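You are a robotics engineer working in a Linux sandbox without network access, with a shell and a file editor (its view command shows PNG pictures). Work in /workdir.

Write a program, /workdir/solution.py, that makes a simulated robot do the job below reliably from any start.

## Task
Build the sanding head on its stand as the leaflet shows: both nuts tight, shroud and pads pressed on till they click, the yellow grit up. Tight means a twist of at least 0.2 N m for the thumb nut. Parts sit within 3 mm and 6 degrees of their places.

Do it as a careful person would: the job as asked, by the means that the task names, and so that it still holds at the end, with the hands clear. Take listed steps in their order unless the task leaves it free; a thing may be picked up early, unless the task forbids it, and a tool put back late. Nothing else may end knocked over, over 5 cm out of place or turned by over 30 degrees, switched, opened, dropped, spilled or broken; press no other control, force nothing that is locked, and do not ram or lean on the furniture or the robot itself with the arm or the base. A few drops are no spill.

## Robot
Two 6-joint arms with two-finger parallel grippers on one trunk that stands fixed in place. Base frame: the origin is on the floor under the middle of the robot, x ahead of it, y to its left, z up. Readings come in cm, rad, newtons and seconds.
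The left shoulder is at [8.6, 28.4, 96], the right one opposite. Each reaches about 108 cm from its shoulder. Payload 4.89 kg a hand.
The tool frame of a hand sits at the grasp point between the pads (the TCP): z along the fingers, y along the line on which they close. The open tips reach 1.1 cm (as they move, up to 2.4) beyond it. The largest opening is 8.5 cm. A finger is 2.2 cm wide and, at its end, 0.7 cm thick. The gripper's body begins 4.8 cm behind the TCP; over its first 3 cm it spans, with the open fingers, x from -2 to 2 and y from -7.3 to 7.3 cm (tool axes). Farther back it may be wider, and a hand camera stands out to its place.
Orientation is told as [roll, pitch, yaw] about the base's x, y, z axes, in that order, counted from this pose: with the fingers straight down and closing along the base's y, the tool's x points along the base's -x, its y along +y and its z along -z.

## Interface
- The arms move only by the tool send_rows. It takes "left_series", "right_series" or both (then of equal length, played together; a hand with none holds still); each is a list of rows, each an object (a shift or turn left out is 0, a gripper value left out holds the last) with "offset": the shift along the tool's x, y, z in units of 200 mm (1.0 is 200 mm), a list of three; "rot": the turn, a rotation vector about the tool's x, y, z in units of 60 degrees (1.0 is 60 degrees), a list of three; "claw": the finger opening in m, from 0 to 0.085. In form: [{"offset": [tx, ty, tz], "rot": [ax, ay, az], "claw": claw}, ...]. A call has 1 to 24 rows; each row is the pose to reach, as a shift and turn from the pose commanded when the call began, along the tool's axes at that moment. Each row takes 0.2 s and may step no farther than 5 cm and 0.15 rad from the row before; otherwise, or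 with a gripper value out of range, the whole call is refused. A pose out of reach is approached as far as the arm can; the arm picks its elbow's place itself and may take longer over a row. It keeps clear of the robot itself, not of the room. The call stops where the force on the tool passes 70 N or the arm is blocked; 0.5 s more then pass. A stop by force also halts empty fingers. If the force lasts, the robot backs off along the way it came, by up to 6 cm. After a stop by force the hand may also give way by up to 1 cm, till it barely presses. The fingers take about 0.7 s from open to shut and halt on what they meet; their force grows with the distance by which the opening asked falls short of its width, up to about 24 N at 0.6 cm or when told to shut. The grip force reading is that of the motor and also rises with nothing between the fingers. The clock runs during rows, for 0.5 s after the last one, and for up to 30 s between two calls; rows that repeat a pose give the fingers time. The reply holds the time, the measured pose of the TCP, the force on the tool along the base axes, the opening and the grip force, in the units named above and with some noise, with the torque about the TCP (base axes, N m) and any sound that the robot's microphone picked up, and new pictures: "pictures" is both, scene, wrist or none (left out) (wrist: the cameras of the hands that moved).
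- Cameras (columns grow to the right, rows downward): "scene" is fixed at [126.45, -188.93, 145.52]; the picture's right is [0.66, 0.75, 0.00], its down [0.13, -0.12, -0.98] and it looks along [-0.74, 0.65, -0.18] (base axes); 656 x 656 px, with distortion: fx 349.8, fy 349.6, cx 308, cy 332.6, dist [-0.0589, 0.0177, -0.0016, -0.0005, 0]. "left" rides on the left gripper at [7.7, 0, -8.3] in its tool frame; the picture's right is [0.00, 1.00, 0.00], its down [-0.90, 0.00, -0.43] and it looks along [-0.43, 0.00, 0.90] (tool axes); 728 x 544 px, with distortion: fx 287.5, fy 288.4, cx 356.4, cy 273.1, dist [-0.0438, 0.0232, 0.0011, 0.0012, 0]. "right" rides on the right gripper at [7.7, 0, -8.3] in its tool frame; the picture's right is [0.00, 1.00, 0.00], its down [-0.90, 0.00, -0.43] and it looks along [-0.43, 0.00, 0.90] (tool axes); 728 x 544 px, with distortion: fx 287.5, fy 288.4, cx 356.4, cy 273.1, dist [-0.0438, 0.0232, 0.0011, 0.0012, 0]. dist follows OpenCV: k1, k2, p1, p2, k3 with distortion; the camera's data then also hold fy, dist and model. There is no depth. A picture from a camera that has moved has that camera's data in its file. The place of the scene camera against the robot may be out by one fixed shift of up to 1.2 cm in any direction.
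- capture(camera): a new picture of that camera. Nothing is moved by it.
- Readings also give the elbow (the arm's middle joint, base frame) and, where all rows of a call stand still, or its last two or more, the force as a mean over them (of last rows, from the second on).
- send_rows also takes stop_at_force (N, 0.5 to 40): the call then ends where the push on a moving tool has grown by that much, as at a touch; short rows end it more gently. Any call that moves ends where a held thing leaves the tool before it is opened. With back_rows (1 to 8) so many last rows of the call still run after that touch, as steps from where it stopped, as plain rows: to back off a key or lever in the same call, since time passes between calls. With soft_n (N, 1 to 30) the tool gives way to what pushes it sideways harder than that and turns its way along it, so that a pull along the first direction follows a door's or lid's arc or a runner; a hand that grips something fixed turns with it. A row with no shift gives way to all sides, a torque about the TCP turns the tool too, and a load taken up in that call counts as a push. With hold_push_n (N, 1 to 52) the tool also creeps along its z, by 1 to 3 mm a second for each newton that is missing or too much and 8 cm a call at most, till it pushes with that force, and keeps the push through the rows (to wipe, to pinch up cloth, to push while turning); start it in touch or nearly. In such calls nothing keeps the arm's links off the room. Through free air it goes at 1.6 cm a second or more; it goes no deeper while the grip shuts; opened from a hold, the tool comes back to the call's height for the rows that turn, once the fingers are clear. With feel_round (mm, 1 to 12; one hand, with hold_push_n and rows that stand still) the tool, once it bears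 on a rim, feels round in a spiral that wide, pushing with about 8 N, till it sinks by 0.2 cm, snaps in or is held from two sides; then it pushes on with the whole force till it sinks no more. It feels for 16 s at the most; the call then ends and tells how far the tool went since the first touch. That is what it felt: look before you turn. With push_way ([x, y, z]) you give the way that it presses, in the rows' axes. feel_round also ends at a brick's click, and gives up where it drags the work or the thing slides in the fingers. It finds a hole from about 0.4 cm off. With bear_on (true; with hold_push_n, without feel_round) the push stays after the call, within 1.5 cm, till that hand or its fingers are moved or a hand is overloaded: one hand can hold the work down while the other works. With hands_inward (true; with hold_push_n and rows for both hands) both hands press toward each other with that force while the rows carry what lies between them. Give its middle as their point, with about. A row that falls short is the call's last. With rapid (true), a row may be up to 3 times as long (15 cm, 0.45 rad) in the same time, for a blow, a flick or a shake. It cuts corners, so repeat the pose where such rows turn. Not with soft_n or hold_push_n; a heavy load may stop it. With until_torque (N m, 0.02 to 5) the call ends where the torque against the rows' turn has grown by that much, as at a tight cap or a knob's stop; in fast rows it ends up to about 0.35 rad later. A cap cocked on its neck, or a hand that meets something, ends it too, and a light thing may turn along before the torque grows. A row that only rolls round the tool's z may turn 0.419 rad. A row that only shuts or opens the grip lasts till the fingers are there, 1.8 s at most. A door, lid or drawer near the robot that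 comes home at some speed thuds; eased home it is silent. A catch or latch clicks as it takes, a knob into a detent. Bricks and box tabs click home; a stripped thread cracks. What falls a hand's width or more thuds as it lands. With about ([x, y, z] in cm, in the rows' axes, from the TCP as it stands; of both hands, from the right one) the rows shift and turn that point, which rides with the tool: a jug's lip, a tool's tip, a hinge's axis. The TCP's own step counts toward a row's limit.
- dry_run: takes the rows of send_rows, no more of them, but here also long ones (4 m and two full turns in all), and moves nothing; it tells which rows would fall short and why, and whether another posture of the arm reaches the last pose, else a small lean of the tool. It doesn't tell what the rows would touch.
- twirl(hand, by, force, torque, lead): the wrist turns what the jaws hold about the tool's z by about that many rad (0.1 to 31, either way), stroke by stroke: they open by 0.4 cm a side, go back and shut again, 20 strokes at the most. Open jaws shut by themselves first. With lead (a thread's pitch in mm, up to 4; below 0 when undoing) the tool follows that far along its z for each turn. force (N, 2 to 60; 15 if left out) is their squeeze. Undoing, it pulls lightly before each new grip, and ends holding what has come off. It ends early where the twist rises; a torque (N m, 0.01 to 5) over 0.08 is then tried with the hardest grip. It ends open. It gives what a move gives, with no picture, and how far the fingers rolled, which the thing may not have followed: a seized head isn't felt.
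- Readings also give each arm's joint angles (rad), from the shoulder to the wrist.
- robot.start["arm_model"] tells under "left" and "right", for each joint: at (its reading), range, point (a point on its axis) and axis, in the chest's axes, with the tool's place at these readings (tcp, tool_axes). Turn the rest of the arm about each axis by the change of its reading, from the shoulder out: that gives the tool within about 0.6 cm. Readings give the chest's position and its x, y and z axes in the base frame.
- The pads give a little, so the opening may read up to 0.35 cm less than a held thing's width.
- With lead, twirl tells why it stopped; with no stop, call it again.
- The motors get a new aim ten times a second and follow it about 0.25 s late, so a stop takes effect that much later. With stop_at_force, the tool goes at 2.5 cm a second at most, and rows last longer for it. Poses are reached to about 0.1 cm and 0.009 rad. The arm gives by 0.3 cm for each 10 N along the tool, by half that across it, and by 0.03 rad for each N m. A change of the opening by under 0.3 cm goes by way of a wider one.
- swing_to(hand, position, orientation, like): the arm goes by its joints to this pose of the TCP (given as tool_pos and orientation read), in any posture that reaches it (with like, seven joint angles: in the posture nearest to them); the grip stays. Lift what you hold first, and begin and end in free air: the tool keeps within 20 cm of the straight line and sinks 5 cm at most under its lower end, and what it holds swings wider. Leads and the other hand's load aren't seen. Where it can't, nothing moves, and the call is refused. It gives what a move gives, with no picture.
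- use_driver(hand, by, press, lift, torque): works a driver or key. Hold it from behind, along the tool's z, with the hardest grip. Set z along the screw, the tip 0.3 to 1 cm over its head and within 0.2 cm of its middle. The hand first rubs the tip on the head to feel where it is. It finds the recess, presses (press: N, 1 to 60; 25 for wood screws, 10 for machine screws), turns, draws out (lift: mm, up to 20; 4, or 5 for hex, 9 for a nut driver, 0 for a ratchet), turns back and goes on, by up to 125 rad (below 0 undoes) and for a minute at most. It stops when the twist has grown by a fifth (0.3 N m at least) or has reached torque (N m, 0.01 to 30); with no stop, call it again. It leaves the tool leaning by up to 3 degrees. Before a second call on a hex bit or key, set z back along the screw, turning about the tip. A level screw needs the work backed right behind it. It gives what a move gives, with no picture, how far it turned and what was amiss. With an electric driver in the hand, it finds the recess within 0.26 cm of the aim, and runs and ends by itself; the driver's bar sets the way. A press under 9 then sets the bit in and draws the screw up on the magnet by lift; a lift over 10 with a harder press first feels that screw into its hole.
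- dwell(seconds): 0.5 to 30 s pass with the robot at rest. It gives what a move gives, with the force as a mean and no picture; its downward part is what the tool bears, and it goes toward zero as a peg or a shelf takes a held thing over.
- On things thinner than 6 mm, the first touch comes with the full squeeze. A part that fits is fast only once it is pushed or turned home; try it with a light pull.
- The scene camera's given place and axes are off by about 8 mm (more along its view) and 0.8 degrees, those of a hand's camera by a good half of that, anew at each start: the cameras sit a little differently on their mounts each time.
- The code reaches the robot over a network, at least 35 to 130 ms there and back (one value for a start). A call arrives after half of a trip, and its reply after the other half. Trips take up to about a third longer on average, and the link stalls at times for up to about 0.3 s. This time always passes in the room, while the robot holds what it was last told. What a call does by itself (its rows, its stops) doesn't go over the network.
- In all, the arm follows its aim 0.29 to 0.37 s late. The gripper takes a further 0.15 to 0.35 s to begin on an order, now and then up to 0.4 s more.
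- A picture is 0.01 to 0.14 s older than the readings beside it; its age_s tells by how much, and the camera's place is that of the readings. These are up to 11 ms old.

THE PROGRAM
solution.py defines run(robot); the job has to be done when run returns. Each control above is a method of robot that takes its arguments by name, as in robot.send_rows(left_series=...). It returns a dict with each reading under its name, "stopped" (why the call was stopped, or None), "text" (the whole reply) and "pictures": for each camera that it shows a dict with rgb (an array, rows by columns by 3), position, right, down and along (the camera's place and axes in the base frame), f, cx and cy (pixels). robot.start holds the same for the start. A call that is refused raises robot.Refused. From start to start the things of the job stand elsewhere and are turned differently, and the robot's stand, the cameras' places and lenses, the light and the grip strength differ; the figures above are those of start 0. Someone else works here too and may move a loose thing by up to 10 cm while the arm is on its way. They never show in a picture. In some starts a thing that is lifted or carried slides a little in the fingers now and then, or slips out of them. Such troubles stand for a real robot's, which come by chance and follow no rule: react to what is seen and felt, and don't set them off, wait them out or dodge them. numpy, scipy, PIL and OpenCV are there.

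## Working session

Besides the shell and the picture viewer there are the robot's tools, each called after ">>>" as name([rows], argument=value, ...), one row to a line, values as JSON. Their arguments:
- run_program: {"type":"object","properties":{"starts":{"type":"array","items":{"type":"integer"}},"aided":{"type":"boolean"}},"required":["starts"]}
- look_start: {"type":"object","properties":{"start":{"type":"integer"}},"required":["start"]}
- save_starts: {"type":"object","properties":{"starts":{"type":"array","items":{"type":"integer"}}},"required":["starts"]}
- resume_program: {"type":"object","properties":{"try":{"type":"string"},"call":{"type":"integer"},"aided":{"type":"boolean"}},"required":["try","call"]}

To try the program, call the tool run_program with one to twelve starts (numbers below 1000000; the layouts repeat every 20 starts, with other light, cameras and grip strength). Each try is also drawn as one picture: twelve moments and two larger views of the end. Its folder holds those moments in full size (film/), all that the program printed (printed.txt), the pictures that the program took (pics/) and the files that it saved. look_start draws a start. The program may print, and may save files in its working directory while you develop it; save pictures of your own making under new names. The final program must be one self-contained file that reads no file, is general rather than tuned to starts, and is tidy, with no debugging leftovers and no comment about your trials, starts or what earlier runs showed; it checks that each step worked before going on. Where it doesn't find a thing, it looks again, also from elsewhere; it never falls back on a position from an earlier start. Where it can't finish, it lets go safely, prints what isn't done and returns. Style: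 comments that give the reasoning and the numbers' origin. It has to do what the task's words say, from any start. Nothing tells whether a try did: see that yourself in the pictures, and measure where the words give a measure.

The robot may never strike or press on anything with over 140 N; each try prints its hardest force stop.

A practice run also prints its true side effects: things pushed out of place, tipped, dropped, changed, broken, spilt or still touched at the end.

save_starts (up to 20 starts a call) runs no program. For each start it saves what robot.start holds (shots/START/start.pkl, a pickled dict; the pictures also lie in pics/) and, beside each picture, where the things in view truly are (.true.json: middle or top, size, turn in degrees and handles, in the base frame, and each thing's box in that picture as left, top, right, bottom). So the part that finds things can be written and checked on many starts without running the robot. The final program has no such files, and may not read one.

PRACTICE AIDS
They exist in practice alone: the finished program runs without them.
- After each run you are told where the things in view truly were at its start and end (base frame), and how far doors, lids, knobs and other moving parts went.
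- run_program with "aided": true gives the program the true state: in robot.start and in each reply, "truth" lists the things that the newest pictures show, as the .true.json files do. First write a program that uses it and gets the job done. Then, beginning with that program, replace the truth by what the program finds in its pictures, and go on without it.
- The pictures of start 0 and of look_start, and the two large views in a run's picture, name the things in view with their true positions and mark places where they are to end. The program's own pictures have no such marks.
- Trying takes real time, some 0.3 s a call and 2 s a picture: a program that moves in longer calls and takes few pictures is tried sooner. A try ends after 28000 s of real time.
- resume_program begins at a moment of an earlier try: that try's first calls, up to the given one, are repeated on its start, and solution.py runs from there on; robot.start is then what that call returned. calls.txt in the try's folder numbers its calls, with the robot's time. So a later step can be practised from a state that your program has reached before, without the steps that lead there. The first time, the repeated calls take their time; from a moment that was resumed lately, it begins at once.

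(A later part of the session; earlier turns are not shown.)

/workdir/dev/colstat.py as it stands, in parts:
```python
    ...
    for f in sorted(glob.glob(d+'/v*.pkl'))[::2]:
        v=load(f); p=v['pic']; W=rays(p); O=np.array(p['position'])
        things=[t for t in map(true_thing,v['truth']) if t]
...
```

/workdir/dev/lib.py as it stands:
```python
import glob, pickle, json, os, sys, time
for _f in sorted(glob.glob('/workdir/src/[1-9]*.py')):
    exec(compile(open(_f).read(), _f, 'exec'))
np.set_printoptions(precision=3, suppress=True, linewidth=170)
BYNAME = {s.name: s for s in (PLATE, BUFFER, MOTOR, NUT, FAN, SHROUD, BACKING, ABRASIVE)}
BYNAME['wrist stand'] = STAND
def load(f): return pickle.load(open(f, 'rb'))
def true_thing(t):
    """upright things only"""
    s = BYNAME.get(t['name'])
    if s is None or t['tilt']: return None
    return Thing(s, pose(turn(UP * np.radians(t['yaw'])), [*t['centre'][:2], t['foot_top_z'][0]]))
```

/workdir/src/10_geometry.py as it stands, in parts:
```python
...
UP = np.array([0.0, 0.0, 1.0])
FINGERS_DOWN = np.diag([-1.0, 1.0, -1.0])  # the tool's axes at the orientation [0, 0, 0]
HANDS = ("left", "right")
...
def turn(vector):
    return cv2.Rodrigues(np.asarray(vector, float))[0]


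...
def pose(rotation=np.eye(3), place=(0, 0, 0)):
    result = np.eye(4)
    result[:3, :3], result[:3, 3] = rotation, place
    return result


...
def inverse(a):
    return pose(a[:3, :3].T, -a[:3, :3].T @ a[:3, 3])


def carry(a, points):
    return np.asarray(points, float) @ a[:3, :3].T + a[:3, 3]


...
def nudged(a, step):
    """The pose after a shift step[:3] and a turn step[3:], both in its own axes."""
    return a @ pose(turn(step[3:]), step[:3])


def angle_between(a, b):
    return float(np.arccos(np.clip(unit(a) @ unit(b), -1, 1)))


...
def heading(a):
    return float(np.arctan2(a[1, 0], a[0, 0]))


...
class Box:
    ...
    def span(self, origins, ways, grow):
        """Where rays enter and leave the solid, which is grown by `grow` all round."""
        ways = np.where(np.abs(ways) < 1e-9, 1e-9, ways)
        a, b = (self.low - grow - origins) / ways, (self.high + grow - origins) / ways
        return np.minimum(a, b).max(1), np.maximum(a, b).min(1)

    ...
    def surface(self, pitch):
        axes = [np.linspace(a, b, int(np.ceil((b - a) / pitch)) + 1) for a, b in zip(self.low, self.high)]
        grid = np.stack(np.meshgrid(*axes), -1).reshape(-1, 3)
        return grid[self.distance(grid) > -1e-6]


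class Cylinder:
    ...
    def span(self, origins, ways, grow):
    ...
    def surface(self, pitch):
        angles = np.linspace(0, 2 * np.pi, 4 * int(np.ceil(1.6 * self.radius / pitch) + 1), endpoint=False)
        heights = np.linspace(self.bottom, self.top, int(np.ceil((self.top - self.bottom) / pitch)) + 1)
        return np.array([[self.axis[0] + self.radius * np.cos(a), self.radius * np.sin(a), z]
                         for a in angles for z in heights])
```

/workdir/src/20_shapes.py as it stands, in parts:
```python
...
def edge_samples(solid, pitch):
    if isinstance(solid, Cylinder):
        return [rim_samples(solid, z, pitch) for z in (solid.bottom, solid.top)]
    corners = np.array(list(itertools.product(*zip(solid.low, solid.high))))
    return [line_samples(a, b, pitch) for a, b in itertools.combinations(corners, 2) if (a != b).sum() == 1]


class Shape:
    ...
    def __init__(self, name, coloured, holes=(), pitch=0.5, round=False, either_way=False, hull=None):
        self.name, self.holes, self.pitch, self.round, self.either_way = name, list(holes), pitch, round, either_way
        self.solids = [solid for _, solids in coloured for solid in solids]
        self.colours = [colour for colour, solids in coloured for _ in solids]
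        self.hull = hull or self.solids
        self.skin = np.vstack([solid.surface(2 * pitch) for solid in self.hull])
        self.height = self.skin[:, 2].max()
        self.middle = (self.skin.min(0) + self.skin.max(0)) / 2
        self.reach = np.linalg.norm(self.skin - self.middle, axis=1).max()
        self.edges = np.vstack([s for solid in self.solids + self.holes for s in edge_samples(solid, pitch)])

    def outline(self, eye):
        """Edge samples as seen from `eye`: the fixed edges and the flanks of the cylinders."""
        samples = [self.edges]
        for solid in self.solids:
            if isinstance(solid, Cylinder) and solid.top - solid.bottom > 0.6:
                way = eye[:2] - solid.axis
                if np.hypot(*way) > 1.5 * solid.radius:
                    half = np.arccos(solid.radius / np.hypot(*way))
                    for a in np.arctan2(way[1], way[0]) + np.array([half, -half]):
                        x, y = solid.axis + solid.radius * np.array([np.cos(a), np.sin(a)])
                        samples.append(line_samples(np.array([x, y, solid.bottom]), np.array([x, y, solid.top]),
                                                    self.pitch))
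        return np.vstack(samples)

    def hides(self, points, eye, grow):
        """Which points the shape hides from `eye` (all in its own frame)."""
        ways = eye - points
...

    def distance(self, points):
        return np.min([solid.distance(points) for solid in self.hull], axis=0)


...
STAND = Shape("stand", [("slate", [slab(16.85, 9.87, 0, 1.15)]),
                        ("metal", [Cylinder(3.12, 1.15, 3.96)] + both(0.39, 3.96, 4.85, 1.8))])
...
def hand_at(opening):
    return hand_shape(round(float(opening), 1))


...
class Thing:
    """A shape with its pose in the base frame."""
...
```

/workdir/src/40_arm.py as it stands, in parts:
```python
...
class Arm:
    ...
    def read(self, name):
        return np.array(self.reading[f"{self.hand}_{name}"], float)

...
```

View /workdir/pics/col.png

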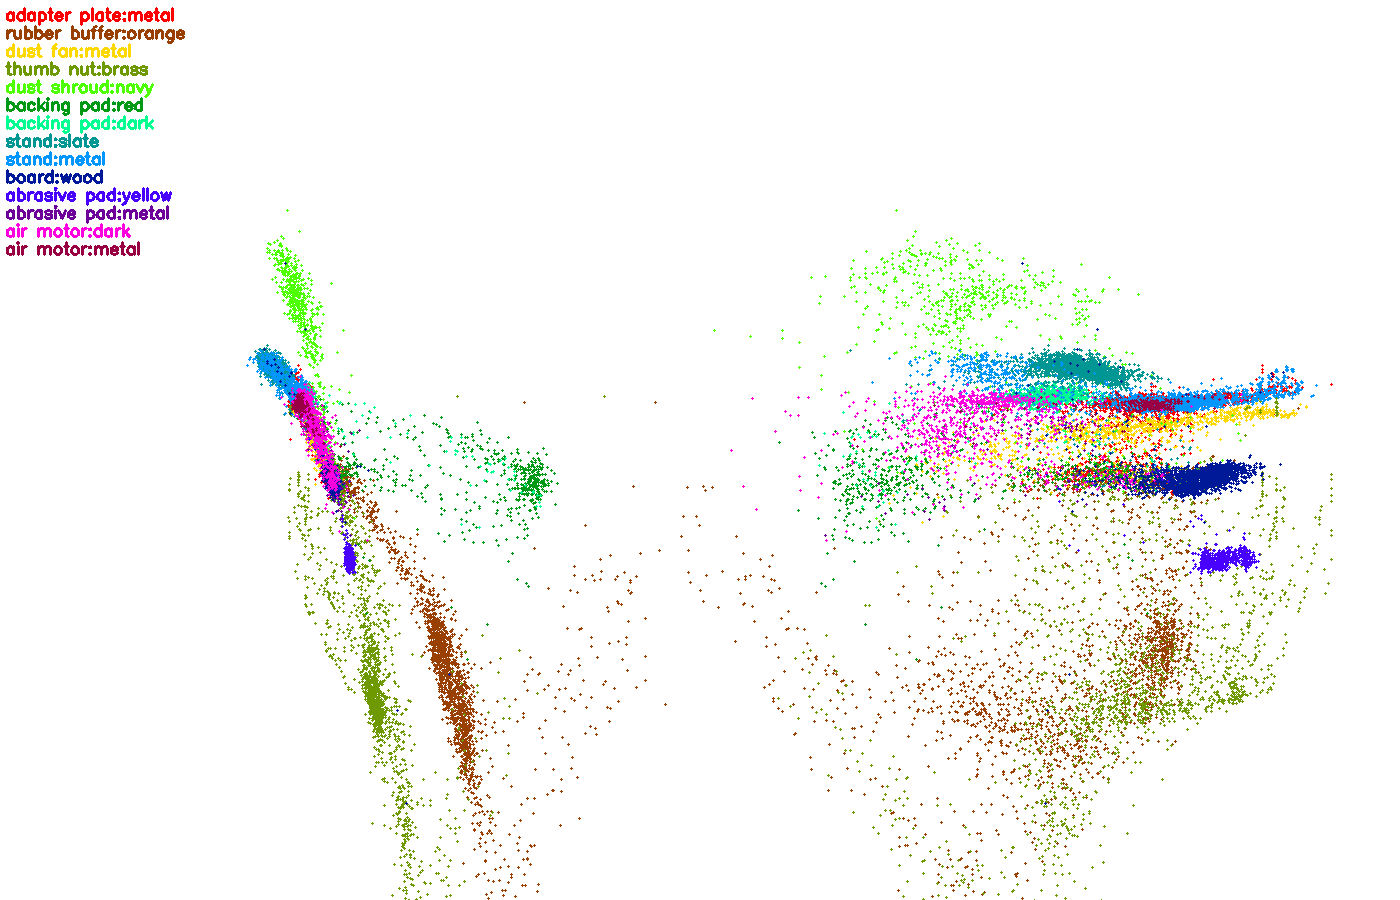

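```bash
cd /workdir; cat > src/30_vision.py <<'EOF'


# ----------------------------------------------------------------------------------------------
# Pictures: colours, edges, and fitting shapes to them
# ----------------------------------------------------------------------------------------------

TINTS = ("wood", "metal", "dark", "slate", "navy", "yellow", "brass", "orange", "red")
# How well each tint in a picture suits a surface of some colour; shade and glare shift them.
SUITS = {"metal": {"metal": 1, "dark": 0.7, "slate": 0.5}, "dark": {"dark": 1, "metal": 0.3},
         "slate": {"slate": 1}, "navy": {"navy": 1}, "yellow": {"yellow": 1}, "red": {"red": 1, "dark": 0.6},
         "brass": {"brass": 1, "yellow": 0.5}, "orange": {"orange": 1, "red": 0.4},
         "paper": {"metal": 1, "dark": 0.5, "slate": 0.5, "navy": 0.5, "brass": 0.5}}


def suitability(*colours):
    return np.array([max(SUITS[colour].get(tint, 0) for colour in colours) for tint in TINTS], np.float32)


class Camera:
    """What is learnt about a hand's camera: how it really sits on its mount, and its colour cast."""

    def __init__(self):
        self.correction = np.zeros(6)
        self.wood_hues = []


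class View:
    """A picture with the state of the hand that took it."""

    def __init__(self, camera, picture, tool, opening):
        self.camera, self.picture, self.tool, self.hand = camera, picture, tool, hand_at(opening)
        axes = np.c_[picture["right"], picture["down"], picture["along"]]
        self.given = pose(Rotation.from_matrix(axes).as_matrix(), picture["position"])
        self.smooth = cv2.GaussianBlur(picture["rgb"].astype(np.float32), (0, 0), 0.7)
        self.size = np.array(self.smooth.shape[1::-1])
        self.tints = self._classify()
        self.covered = self._hand_mask()

    @property
    def at(self):
        return nudged(self.given, self.camera.correction)

    def _classify(self):
        """Each pixel's tint, from its log colour ratios against those of the bench's wood.

        That takes out the light and the camera's cast. Against wood, grey lies at (-0.1, 0.26),
        slate at (-0.18, 0.37), navy at (-0.1, 0.6), grit at (0.07, -0.27), brass at (0.15, -0.75),
        the buffers' orange at (0.4, -0.65) and the pad's red at (0.6, 0).
        """
        light = np.log(self.smooth + 8)
        hue = light[..., ::2] - light[..., 1:2]
        sample = hue[::3, ::3].reshape(-1, 2)
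        counts, reds, blues = np.histogram2d(*sample.T, bins=40, range=((-0.05, 0.35), (-0.56, -0.16)))
        peak = np.unravel_index(ndimage.gaussian_filter(counts, 1.5).argmax(), counts.shape)
        self.camera.wood_hues.append((reds[peak[0]] + 0.005, blues[peak[1]] + 0.005))
        red, blue = np.moveaxis(hue - np.median(self.camera.wood_hues, axis=0), -1, 0)
        wood = (np.abs(red) < 0.04) & (np.abs(blue) < 0.08)
        bright = light[..., 1] - np.median(light[..., 1][wood] if wood.any() else light[..., 1])
        warmth, strength = np.degrees(np.arctan2(red, -blue)), np.hypot(red, blue)
        rules = {"red": (red > 0.2) & (warmth > 55), "orange": (strength > 0.25) & (warmth > 19) & (warmth <= 55),
                 "brass": blue < -0.4, "yellow": blue < -0.15, "navy": blue > 0.46,
                 "slate": (blue > 0.3) & (red < -0.14), "dark": (bright < -0.55) & (blue > 0.08) | (bright < -1.2),
                 "metal": blue > 0.09}
        return np.select(list(rules.values()), [TINTS.index(name) for name in rules], 0).astype(np.uint8)

    def _hand_mask(self):
        """The pixels that the hand may cover, with a border for the mount's error of up to 0.7 cm."""
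        mask = np.zeros(self.tints.shape, np.uint8)
        for solid in self.hand.solids:
            pixels, local = self.project(carry(self.tool, solid.surface(1.0)))
            pixels = pixels[(local[:, 2] > 2) & (np.abs(pixels) < 2000).all(1)]
            if len(pixels) > 2:
                cv2.fillConvexPoly(mask, cv2.convexHull(pixels.astype(np.int32)), 1)
        return cv2.dilate(mask, np.ones((31, 31), np.uint8)) > 0

    def project(self, points):
        """Pixels of these points, and the points in the camera's frame."""
        local = carry(inverse(self.at), points)
        depth = np.maximum(local[:, 2], 0.1)
        x, y = local[:, 0] / depth, local[:, 1] / depth
        k1, k2, p1, p2, k3 = self.picture["dist"]
        r2 = np.minimum(x * x + y * y, 3.0)  # the lens's formula doesn't hold far outside the picture
        gain = 1 + r2 * (k1 + r2 * (k2 + r2 * k3))
        column = self.picture["f"] * (x * gain + 2 * p1 * x * y + p2 * (r2 + 2 * x * x)) + self.picture["cx"]
        row = self.picture["fy"] * (y * gain + p1 * (r2 + 2 * y * y) + 2 * p2 * x * y) + self.picture["cy"]
        return np.c_[column, row], local

    def rays(self, pixels):
        picture = self.picture
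        matrix = np.array([[picture["f"], 0, picture["cx"]], [0, picture["fy"], picture["cy"]], [0, 0, 1]])
        flat = cv2.undistortPoints(pixels[:, None].astype(float), matrix, np.array(picture["dist"]))[:, 0]
        return np.c_[flat, np.ones(len(flat))] @ self.at[:3, :3].T

    def lookup(self, image, pixels):
        column, row = np.moveaxis(np.clip(np.rint(pixels), 0, self.size - 1).astype(int), -1, 0)
        return image[row, column]

    def frames(self, pixels, local):
        return (local[:, 2] > 3) & (pixels > 2).all(1) & (pixels < self.size - 3).all(1)

    def shows(self, points, others=()):
        """Which points are in the picture and hidden neither by the hand nor by the other things."""
        pixels, local = self.project(points)
        seen = self.frames(pixels, local)
        eye = self.at[:3, 3]
        for thing in [Thing(self.hand, self.tool), *others]:
            if thing.shape is self.hand:
                test, grow = seen & self.lookup(self.covered, pixels), 0.1
            else:
                ways, offset = points - eye, thing.middle - eye
                aside = np.linalg.norm(np.cross(ways, offset), axis=1) / np.linalg.norm(ways, axis=1)
                test, grow = seen & (aside < thing.shape.reach), -0.04
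            if test.any():
                back = inverse(thing.at)
                seen[test] = ~thing.shape.hides(carry(back, points[test]), carry(back, eye), grow)
        return seen


class Edges:
    """The edges of a thing that one view shows, each sample with the nearest fitting edge in the picture."""

    def __init__(self, view, thing, others):
        self.view, self.shape = view, thing.shape
        eye = carry(inverse(thing.at), view.at[:3, 3])
        samples = thing.shape.outline(eye)
        samples = samples[~thing.shape.hides(samples[:, :3], eye, -0.02)]
        self.samples = samples[view.shows(carry(thing.at, samples[:, :3]), others)]
        self.suits = suitability(*thing.shape.colours)

    def match(self, at, radius):
        """Search `radius` pixels to either side of each sample."""
        view, points = self.view, self.samples[:, :3]
        pixels = view.project(carry(at, points))[0]
        along = (view.project(carry(at, points + 0.01 * self.samples[:, 3:6]))[0] - pixels) / 0.01
        stretch = np.linalg.norm(along, axis=1) + 1e-9
        along /= stretch[:, None]
        self.normals = np.c_[-along[:, 1], along[:, 0]]
        self.lengths = np.minimum(stretch * self.samples[:, 6], 8)
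        steps = np.arange(-radius - 1, radius + 1.01, 0.5)
        probes = pixels[:, None] + steps[:, None] * self.normals[:, None]
        profile = sum(cv2.remap(view.smooth, (probes + k * along[:, None]).astype(np.float32), None, cv2.INTER_CUBIC,
                                borderMode=cv2.BORDER_REPLICATE) for k in (-1, 0, 1)) / 3
        slope = np.linalg.norm(profile[:, 2:] - profile[:, :-2], axis=2)
        before, peak, after = slope[:, :-2], slope[:, 1:-1], slope[:, 2:]
        # An edge of the thing has the thing's colour on one side at least. Beyond a slope of 20 grey
        # levels a pixel, a stronger edge is no likelier the right one; under 3 it is grain.
        sides = [self.suits[view.lookup(view.tints, probes[:, 2:-2] + k * self.normals[:, None])] for k in (-2, 2)]
        merit = ((peak >= before) & (peak > after) & (peak > 3)) * np.minimum(peak, 20) * (0.15 + np.maximum(*sides))
        best = np.arange(len(points)), (merit * np.exp(-(steps[2:-2] / radius) ** 2)).argmax(1)
        self.offsets = steps[2:-2][best[1]] + 0.25 * (before[best] - after[best]) / np.minimum(
            before[best] - 2 * peak[best] + after[best], -1e-6)
        self.trust = np.minimum(merit[best] / 12, 1)
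        self.offsets[self.trust == 0] = 0
        self.targets = pixels + self.offsets[:, None] * self.normals

    def errors(self, at):
        """Errors in pixels, and their slopes by a shift of each point, in the camera's axes."""
        pixels, local = self.view.project(carry(at, self.samples[:, :3]))
        slopes = np.c_[self.normals, -(self.normals * local[:, :2]).sum(1) / local[:, 2]]
        return ((pixels - self.targets) * self.normals).sum(1), slopes * self.view.picture["f"] / local[:, 2:], local


# How far a fit may move a thing from where it began: standard deviations of shift and turn.
FREE = (3, 3, 3, 0.5, 0.5, 0.5)
SLIDING = (3, 3, 1e-3, 1e-4, 1e-4, 0.5)
COARSE, FINE = (12, 9, 7, 5, 4, 3, 2, 2), (5, 3, 2, 2)


def adjust(things, views, slack, radii, others=(), axes=np.eye(3), cameras=()):
    """Fit the things' poses, and the mounts of `cameras`, to the edges in the views.

    `slack` holds in `axes` and about each thing's middle. Returns the fitted things.
    """
    fitted = [Thing(thing.shape, thing.at) for thing in things]
    spread = np.r_[np.tile(slack, len(things)), np.tile((0.6, 0.6, 0.6, 0.01, 0.01, 0.01), len(cameras))]
    state = np.r_[np.zeros(6 * len(things)), np.ravel([camera.correction for camera in cameras])]
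    for index, radius in enumerate(radii):
        if index % 3 == 0:
            edges = [(i, Edges(view, thing, [*others, *fitted[:i], *fitted[i + 1:]]))
                     for i, thing in enumerate(fitted) for view in views]
            edges = [(i, edge) for i, edge in edges if len(edge.samples) > 3]
        for i, edge in edges:
            edge.match(fitted[i].at, radius)
        for _ in range(2):
            normal, pull = np.diag(spread ** -2.0), -state / spread ** 2
            for i, edge in edges:
                errors, slopes, local = edge.errors(fitted[i].at)
                push = slopes @ edge.view.at[:3, :3].T @ axes
                arm = (carry(fitted[i].at, edge.samples[:, :3]) - fitted[i].middle) @ axes
                jacobian = np.zeros((len(errors), len(state)))
                jacobian[:, 6 * i:6 * i + 6] = np.c_[push, np.cross(arm, push)]
                if edge.view.camera in cameras:
                    first = 6 * (len(things) + cameras.index(edge.view.camera))
                    jacobian[:, first:first + 6] = -np.c_[slopes, np.cross(local, slopes)]
                # Each 8 pixels of edge count as one measurement, good to a quarter of the search radius.
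                weights = edge.trust * edge.lengths / 8 / ((radius / 4) ** 2 + errors ** 2)
                normal += jacobian.T @ (jacobian * weights[:, None])
                pull -= jacobian.T @ (weights * errors)
            step = np.linalg.solve(normal, pull)
            state += step
            for i, thing in enumerate(fitted):
                thing.at = thing.turned(turn(axes @ step[6 * i + 3:6 * i + 6]), axes @ step[6 * i:6 * i + 3])
            for i, camera in enumerate(cameras, len(things)):
                camera.correction = state[6 * i:6 * i + 6].copy()
    return fitted


def colour_agreement(view, thing, others):
    """The share of the thing's pixels that have its colours, less a part of the share around it that do."""
    corners = view.project(carry(thing.at, thing.shape.skin))[0]
    border = 4 + 0.04 * np.ptp(corners, axis=0).max()
    low, high = np.maximum(corners.min(0) - border, 0), np.minimum(corners.max(0) + border, view.size - 1)
    pixels = np.stack(np.meshgrid(*np.linspace(low, high, 36).T), -1).reshape(-1, 2)
    back, rays = inverse(thing.at), view.rays(pixels)
    depth, solid = thing.shape.cast(carry(back, view.at[:3, 3]), rays @ back[:3, :3].T)
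    inside = solid >= 0
    if not inside.any():
        return 0.0
    around = ndimage.binary_dilation(inside.reshape(36, 36), iterations=3).ravel() & ~inside
    depth[~inside] = depth[inside].max() + 3
    seen = view.shows(view.at[:3, 3] + rays * depth[:, None], others)
    tints = view.lookup(view.tints, pixels)
    table = np.array([suitability(colour) for colour in thing.shape.colours])
    inside, around = inside & seen, around & seen
    spill = table.max(0)[tints[around]].sum() / (around.sum() + 1)
    return table[solid[inside], tints[inside]].sum() / (inside.sum() + 1) - 0.4 * spill


def agreement(thing, views, others=()):
    """How well the views bear out that the thing is there: 0 to 1, from its edges and its colours."""
    total, score = 0.0, 0.0
    for view in views:
        edges = Edges(view, thing, others)
        if len(edges.samples) > 3:
            edges.match(thing.at, 2)
            found = np.sqrt(edges.trust) * np.exp(-(edges.offsets / 1.5) ** 2)
            total += edges.lengths.sum()
            score += (found @ edges.lengths) * max(colour_agreement(view, thing, others), 0)
    return score / (total + 20)  # a few pixels of edge prove little


def best_views(thing, views, others=(), count=4):
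    """The views that show most of the thing, and from differing sides."""
    points = carry(thing.at, thing.shape.core)
    sights = np.array([view.at[:3, 3] - thing.middle for view in views])
    worth = np.array([view.shows(points, others).mean() ** 2 for view in views]) / np.linalg.norm(sights, axis=1)
    chosen = []
    while len(chosen) < count and worth.max() > 0:
        best = worth.argmax()
        chosen.append(views[best])
        worth *= [min(0.3 + angle_between(sight, sights[best]), 1) for sight in sights]
        worth[best] = 0
    return chosen


class Grid:
    """A block of space as voxels, each with the tint that each view shows in its direction."""

    def __init__(self, views, frame, low, high, pitch, others=()):
        self.frame, self.low, self.pitch = frame, np.array(low, float), pitch
        self.counts = np.ceil((np.array(high) - self.low) / pitch).astype(int) + 1
        self.cells = np.indices(self.counts).reshape(3, -1).T
        points = carry(frame, self.low + pitch * self.cells)
        self.tints = []
        for view in views:
            pixels, local = view.project(points)
            seen = view.frames(pixels, local) & ~view.lookup(view.covered, pixels)
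            if others:
                seen[seen] = view.shows(points[seen], others)
            self.tints.append(np.where(seen, view.lookup(view.tints, pixels), len(TINTS)).astype(np.uint8))
        self.seen = sum((tints < len(TINTS)).astype(np.float32) for tints in self.tints)

    def propose(self, shape, turns, levels, count):
        """Poses at which the shape's volume has its colours in the views, and its surroundings don't.

        It is tried in each of `turns`, standing on each of the heights `levels`.
        """
        suits = np.r_[suitability(*shape.colours), 0]
        votes = sum(suits[tints] for tints in self.tints)
        strides = np.array([self.counts[1] * self.counts[2], self.counts[2], 1])
        found = []
        for rotation in turns:
            inner, outer = ((points - shape.middle) @ rotation.T for points in (shape.core, shape.halo(rotation)))
            rise = -((shape.skin - shape.middle) @ rotation.T)[:, 2].min()
            inner, outer = (np.rint(points / self.pitch).astype(int) for points in (inner, outer))
            for level in levels:
                layer = int(round((level + rise - self.low[2]) / self.pitch))
                if layer >= self.counts[2]:
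                    continue
                cells = self.cells[layer::self.counts[2]]

                def share(offsets):
                    spots = np.clip(cells[:, None] + offsets, 0, self.counts - 1) @ strides
                    return votes[spots].sum(1) / (self.seen[spots].sum(1) + 0.15 * len(offsets))

                cells = cells[share(inner[::8]) > 0.3]
                scores = share(inner) - share(outer)
                found += [(scores[i], rotation, self.low + self.pitch * cells[i]) for i in np.argsort(-scores)[:60]]
        chosen = []
        for score, rotation, middle in sorted(found, key=lambda item: -item[0]):
            if score < 0.15 or len(chosen) == count:
                break
            # At each place, only the best three turns are worth a fit.
            rivals = [turned for turned, place in chosen if np.linalg.norm(place - middle) < 1 + 0.5 * shape.reach]
            if len(rivals) < 3 and not any(turned is rotation for turned in rivals):
                chosen.append((rotation, middle))
        return [Thing(shape, self.frame @ pose(rotation, middle - rotation @ shape.middle))
                for rotation, middle in chosen]
EOF
python3 - <<'EOF'
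s=open('/workdir/src/20_shapes.py').read()
s=s.replace("""        self.edges = np.vstack([s for solid in self.solids + self.holes for s in edge_samples(solid, pitch)])
""","""        self.edges = np.vstack([s for solid in self.solids + self.holes for s in edge_samples(solid, pitch)])

    @functools.cached_property
    def core(self):
        \"\"\"Points spread through the shape's material.\"\"\"
        points = np.vstack([solid.surface(self.pitch) for solid in self.solids])
        points = points[np.random.default_rng(0).permutation(len(points))[:80]]
        return points if self.holes and self.round else self.middle + 0.9 * (points - self.middle)

    def halo(self, rotation):
        \"\"\"Points that ring the turned shape as it is seen from above, a little way off it.\"\"\"
        reach = self.reach + 2
        points = self.middle + np.random.default_rng(0).uniform(-reach, reach, (6000, 3))
        points = points[np.abs(self.distance(points) - 0.9 - 0.04 * self.reach) < 0.3]
        upward = np.tile(rotation[2], (len(points), 1))
        spans = [solid.span(points, upward, 0.6) for solid in self.hull]
        return points[~np.any([leave > enter for enter, leave in spans], axis=0)][:60]
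""")
s=s.replace("""    def distance(self, points):
        return np.min([solid.distance(points) for solid in self.hull], axis=0)
""","""    def cast(self, eye, rays):
        \"\"\"For each ray from `eye`: how far along it the shape is met, and which solid (-1 for none).\"\"\"
        origins = np.broadcast_to(eye, rays.shape)
        depth, met = np.full(len(rays), np.inf), np.full(len(rays), -1)
        bores = [hole.span(origins, rays, 0.01) for hole in self.holes]
        for index, solid in enumerate(self.solids):
            enter, leave = solid.span(origins, rays, 0)
            for bore_enter, bore_leave in bores:
                enter = np.where((bore_enter <= enter) & (enter < bore_leave), bore_leave, enter)
            nearer = (0 < enter) & (enter < leave) & (enter < depth)
            depth[nearer], met[nearer] = enter[nearer], index
        return depth, met

    def distance(self, points):
        return np.min([solid.distance(points) for solid in self.hull], axis=0)
""")
s=s.replace("""    def distance(self, points):
        return self.shape.distance(carry(inverse(self.at), points))""","""    def turned(self, rotation, by=(0, 0, 0)):
        \"\"\"Its pose after a turn about its middle and a shift, both in the base axes.\"\"\"
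        return pose(rotation, self.middle - rotation @ self.middle + by) @ self.at

    def distance(self, points):
        return self.shape.distance(carry(inverse(self.at), points))""")
open('/workdir/src/20_shapes.py','w').write(s)
EOF
cat >> dev/lib.py <<'EOF'
def tool_of(r, h): return pose(Rotation.from_euler('xyz', r[h + '_orientation']).as_matrix() @ FINGERS_DOWN, r[h + '_tool_pos'])
def start_views(st, cams): return [View(cams[h], st['pictures'][h], tool_of(st, h), st[h + '_finger_gap']) for h in HANDS]
def draw(view, things, k=1, others=(), colour=(0, 0, 255)):
    im = cv2.resize(view.picture['rgb'][:, :, ::-1], None, fx=k, fy=k, interpolation=cv2.INTER_CUBIC)
    for t in things:
        e = Edges(view, t, [o for o in list(things) + list(others) if o is not t])
        for a in view.project(carry(t.at, e.samples[:, :3]))[0]: cv2.circle(im, tuple(np.round((a + .5) * k - .5).astype(int)), 1 if k < 3 else 2, colour, -1)
    return im
def crop(view, thing, size=220, others=(), extra=()):
    q = view.project(carry(thing.at, thing.shape.skin))[0]; c = (q.min(0) + q.max(0)) / 2; r = np.ptp(q, axis=0).max() / 2 + 8; k = size / (2 * r)
    M = np.array([[k, 0, size / 2 - k * c[0]], [0, k, size / 2 - k * c[1]]])
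    im = cv2.warpAffine(view.picture['rgb'][:, :, ::-1], M, (size, size), flags=cv2.INTER_CUBIC)
    for t in [thing, *extra]:
        e = Edges(view, t, [o for o in others if o is not t])
        for a in view.project(carry(t.at, e.samples[:, :3]))[0]: cv2.circle(im, tuple(np.round(M @ np.r_[a, 1]).astype(int)), 1, (0, 0, 255) if t is thing else (0, 255, 0), -1)
    return im
def tile(ims, cols, name='/workdir/pics/g.png'):
    ims = list(ims)
    while len(ims) % cols: ims.append(ims[0] * 0)
    cv2.imwrite(name, np.vstack([np.hstack(ims[i:i + cols]) for i in range(0, len(ims), cols)]))
PAL = np.array([(110,160,190),(220,220,220),(30,30,30),(160,110,70),(200,0,0),(0,255,255),(0,160,200),(0,110,255),(0,0,220)], np.uint8)
def truth_of(n):
    T = {}
    for c in ('scene', 'left', 'right'):
        for t in json.load(open(f'/workdir/shots/{n % 20}/pics/000_{c}.true.json'))['things']: T[(t['name'], tuple(t['centre']))] = t
    return list(T.values())
EOF
cat > dev/t_stand.py <<'EOF'
exec(open('/workdir/dev/lib.py').read())
ims=[]
for n in range(20):
    t0=time.time(); st=load(f'shots/{n}/start.pkl'); cams={h:Camera() for h in HANDS}; V=start_views(st,cams)
    g=Grid(V,np.eye(4),(20,-55,60),(110,55,96),1.0); t1=time.time()
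    props=g.propose(STAND,[turn(UP*a) for a in np.arange(12)*np.pi/12],np.arange(62,90,2),6); t2=time.time()
    res=[]
    for p in props:
        f,=adjust([p],V,(5,5,5,1e-4,1e-4,.5),COARSE); res.append((agreement(f,V),f))
    res.sort(key=lambda r:-r[0]); T=true_thing([t for t in truth_of(n) if t['name']=='wrist stand'][0])
    print(n,'%.1f %.1f %.1f'%(t1-t0,t2-t1,time.time()-t2),props[0].at[:3,3]-T.at[:3,3],np.array([r[0] for r in res]),res[0][1].at[:3,3]-T.at[:3,3],round((np.degrees(heading(res[0][1].at)-heading(T.at))+90)%180-90,1))
    if n in (1,7,19):
        for v in V: im=PAL[v.tints]; im[v.covered]//=2; ims.append(im)
tile(ims,2)
EOF
python3 dev/t_stand.py
```

```text
0 0.2 1.6 0.2 [-0.6   -0.4    0.375] [0.395 0.394 0.39  0.077 0.059 0.031] [ 0.223 -0.443 -0.184] -0.1
1 0.1 3.1 0.2 [-0.7    0.8    0.375] [0.562 0.561 0.56  0.223 0.135 0.135] [-0.137  0.442 -0.794] 0.0
2 0.1 3.4 0.2 [-1.1    0.3    0.375] [0.681 0.68  0.68  0.076 0.067 0.   ] [-0.756 -0.065  0.792] -0.2
3 0.1 3.1 0.2 [-1.2    0.2    0.375] [0.556 0.556 0.555 0.046 0.036 0.034] [-0.475  0.196  0.576] 0.9
4 0.1 1.7 0.2 [-26.1    -2.8     6.375] [0.052 0.031 0.018 0.012 0.    0.   ] [ 1.919 22.298 12.647] 1.2
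5 0.1 0.4 0.2 [23.9   39.1    6.375] [0.031 0.022 0.022 0.005 0.004 0.   ] [-4.104  0.164 -1.437] 89.8
6 0.1 0.5 0.2 [0.    0.2   0.375] [0.058 0.055 0.053 0.021 0.019 0.014] [ 0.246 -0.114  0.522] -0.2
7 0.1 2.6 0.2 [-0.6    0.8    0.375] [0.496 0.495 0.458 0.07  0.05  0.044] [ 0.56   0.433 -0.14 ] 0.3
8 0.1 2.8 0.2 [-0.6   -0.2    0.375] [0.526 0.526 0.48  0.042 0.004 0.   ] [-0.545  0.09   1.134] -0.6
9 0.1 2.1 0.2 [ 0.8    0.2   -1.625] [0.382 0.376 0.375 0.051 0.031 0.001] [-0.084 -0.389 -0.315] -0.1
10 0.1 2.7 0.2 [0.4   0.6   0.375] [0.485 0.422 0.397 0.075 0.023 0.008] [ 0.804 -0.179 -0.699] 0.4
11 0.1 2.1 0.2 [-0.7   -1.3    0.375] [0.142 0.123 0.119 0.083 0.079 0.074] [-0.777 -0.182  0.779] -1.1
12 0.1 2.8 0.2 [0.    0.2   0.375] [0.722 0.721 0.721 0.026 0.022 0.   ] [ 0.208  0.128 -1.011] -0.0
13 0.1 2.5 0.2 [ 0.3   -0.3    0.375] [0.616 0.612 0.611 0.03  0.029 0.019] [ 0.385 -0.096  0.088] -0.3
14 0.1 2.6 0.2 [-0.6   -0.2    0.375] [0.394 0.384 0.262 0.041 0.031 0.007] [-0.427 -0.393  1.042] 0.2
15 0.1 2.4 0.2 [-0.6    0.7    0.375] [0.606 0.606 0.605 0.072 0.021 0.012] [0.163 0.16  0.342] 0.1
16 0.1 2.1 0.2 [-0.7    0.7    0.375] [0.524 0.451 0.446 0.04  0.037 0.01 ] [-0.459  0.098  0.254] 0.4
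17 0.1 2.5 0.2 [-1.1    0.3    0.375] [0.648 0.648 0.647 0.048 0.029 0.017] [-0.529  0.235  0.181] -0.4
18 0.1 2.1 0.2 [-1.2    0.2    0.375] [0.275 0.181 0.156 0.048 0.022 0.015] [-0.479  0.43  -0.314] -0.1
19 0.1 2.1 0.1 [ 1.    -0.5    0.375] [0.581 0.58  0.58  0.575 0.558 0.505] [ 0.676 -0.217 -0.516] 0.2
```

View /workdir/pics/g.png

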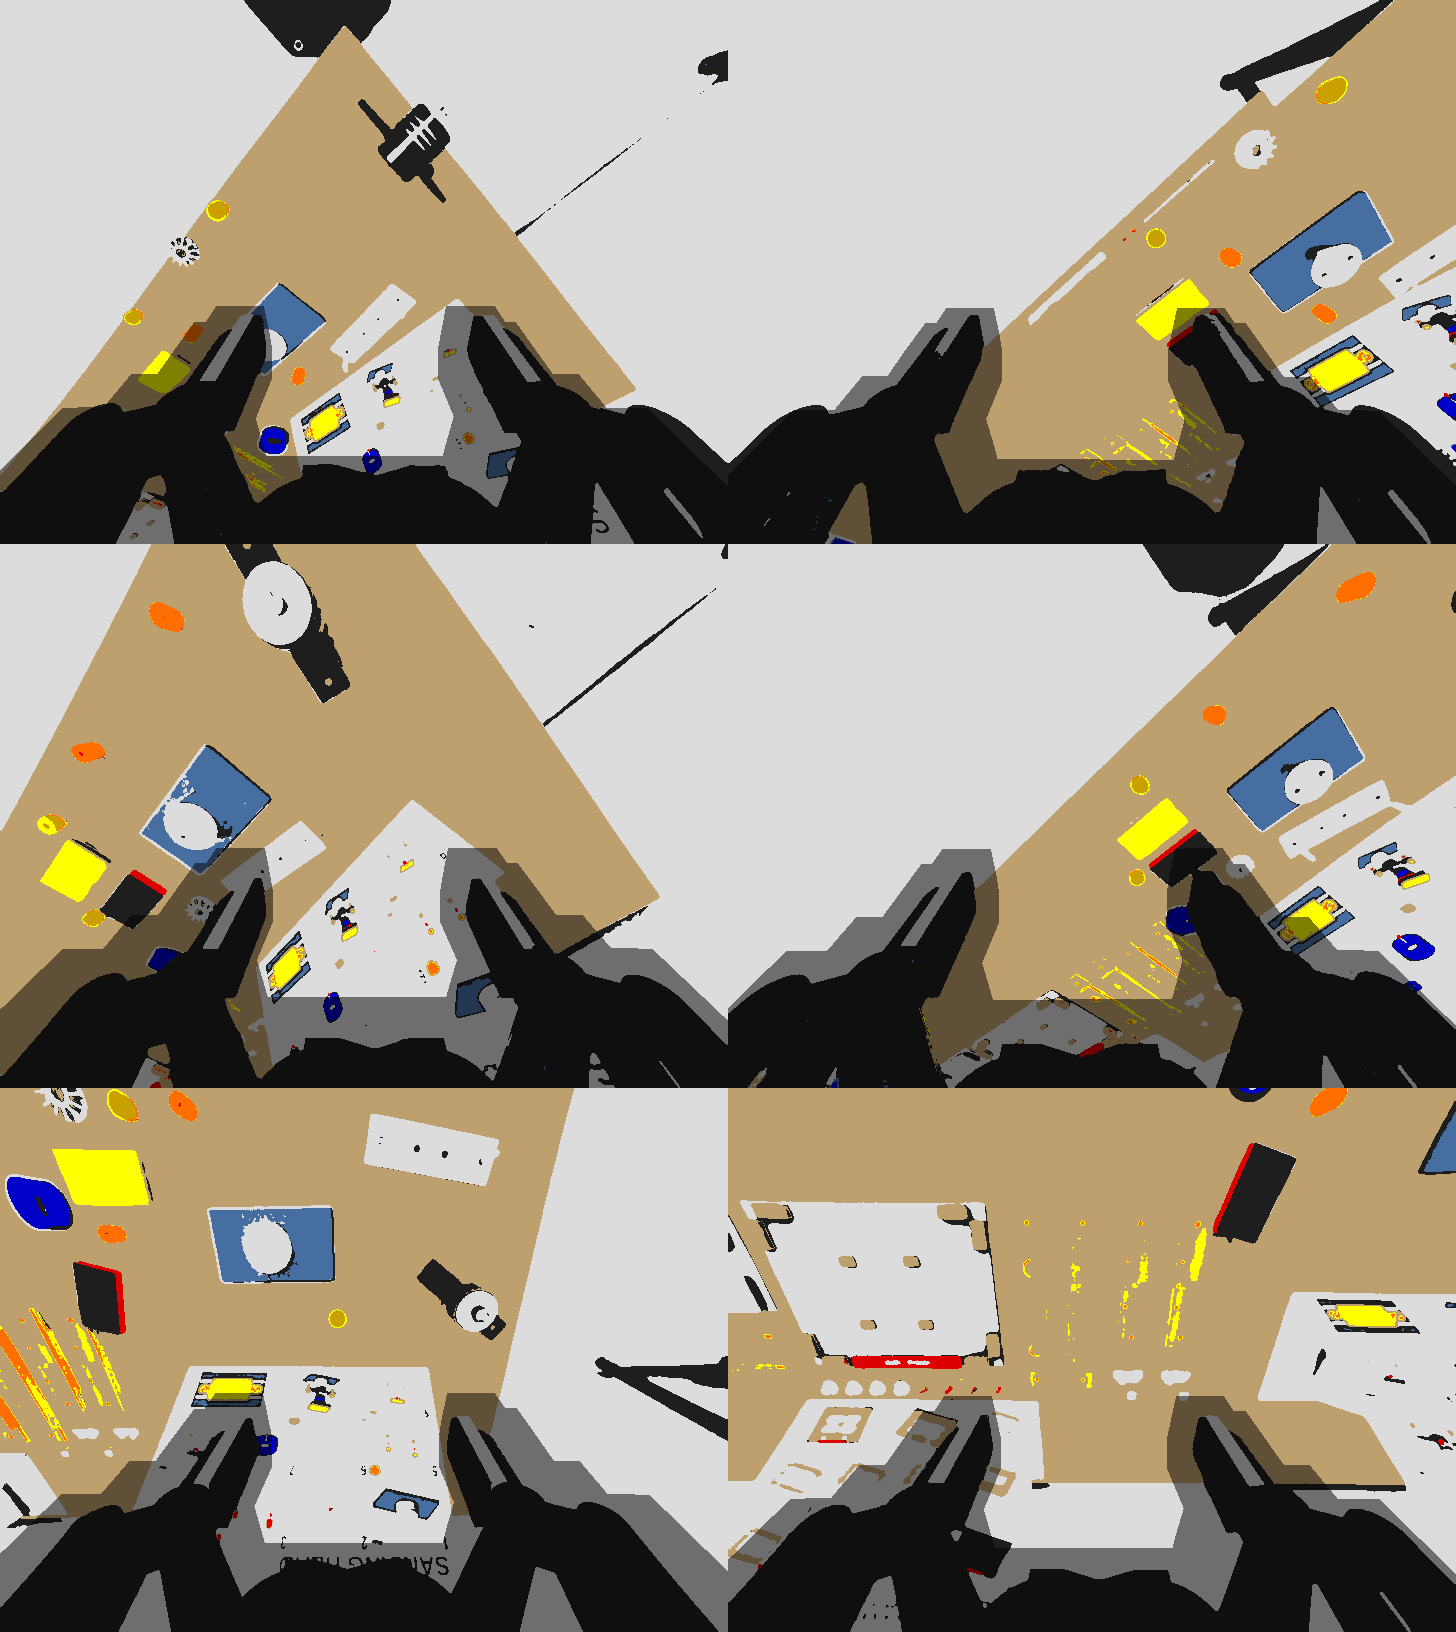

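```bash
cd /workdir; cat > dev/t2.py <<'EOF'
exec(open('/workdir/dev/lib.py').read())
ims=[]
for n in range(20):
    st=load(f'shots/{n}/start.pkl'); cams={h:Camera() for h in HANDS}; V=start_views(st,cams)
    print(n,[np.array(c.wood_hues[0]) for c in cams.values()])
    if n in (4,5,6,11):
        for v in V: im=PAL[v.tints]; im[v.covered]//=2; ims+=[cv2.resize(x,None,fx=.5,fy=.5) for x in (v.picture['rgb'][:,:,::-1],im)]
tile(ims,4)
EOF
python3 dev/t2.py
```

```text
0 [array([ 0.025, -0.165]), array([ 0.135, -0.375])]
1 [array([ 0.105, -0.325]), array([ 0.085, -0.325])]
2 [array([ 0.145, -0.335]), array([ 0.145, -0.335])]
3 [array([ 0.145, -0.325]), array([ 0.075, -0.275])]
4 [array([ 0.145, -0.345]), array([ 0.065, -0.175])]
5 [array([ 0.075, -0.215]), array([ 0.045, -0.165])]
6 [array([ 0.065, -0.165]), array([ 0.075, -0.165])]
7 [array([ 0.105, -0.345]), array([ 0.115, -0.325])]
8 [array([ 0.095, -0.335]), array([ 0.115, -0.345])]
9 [array([ 0.065, -0.165]), array([ 0.105, -0.355])]
10 [array([ 0.065, -0.305]), array([ 0.155, -0.375])]
11 [array([ 0.055, -0.165]), array([ 0.105, -0.365])]
12 [array([ 0.135, -0.345]), array([ 0.125, -0.335])]
13 [array([ 0.125, -0.355]), array([ 0.135, -0.365])]
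14 [array([ 0.105, -0.295]), array([ 0.225, -0.365])]
15 [array([ 0.095, -0.325]), array([ 0.075, -0.315])]
16 [array([ 0.085, -0.295]), array([ 0.115, -0.285])]
17 [array([ 0.125, -0.305]), array([ 0.105, -0.315])]
18 [array([ 0.125, -0.345]), array([ 0.125, -0.355])]
19 [array([ 0.065, -0.305]), array([ 0.115, -0.345])]
```

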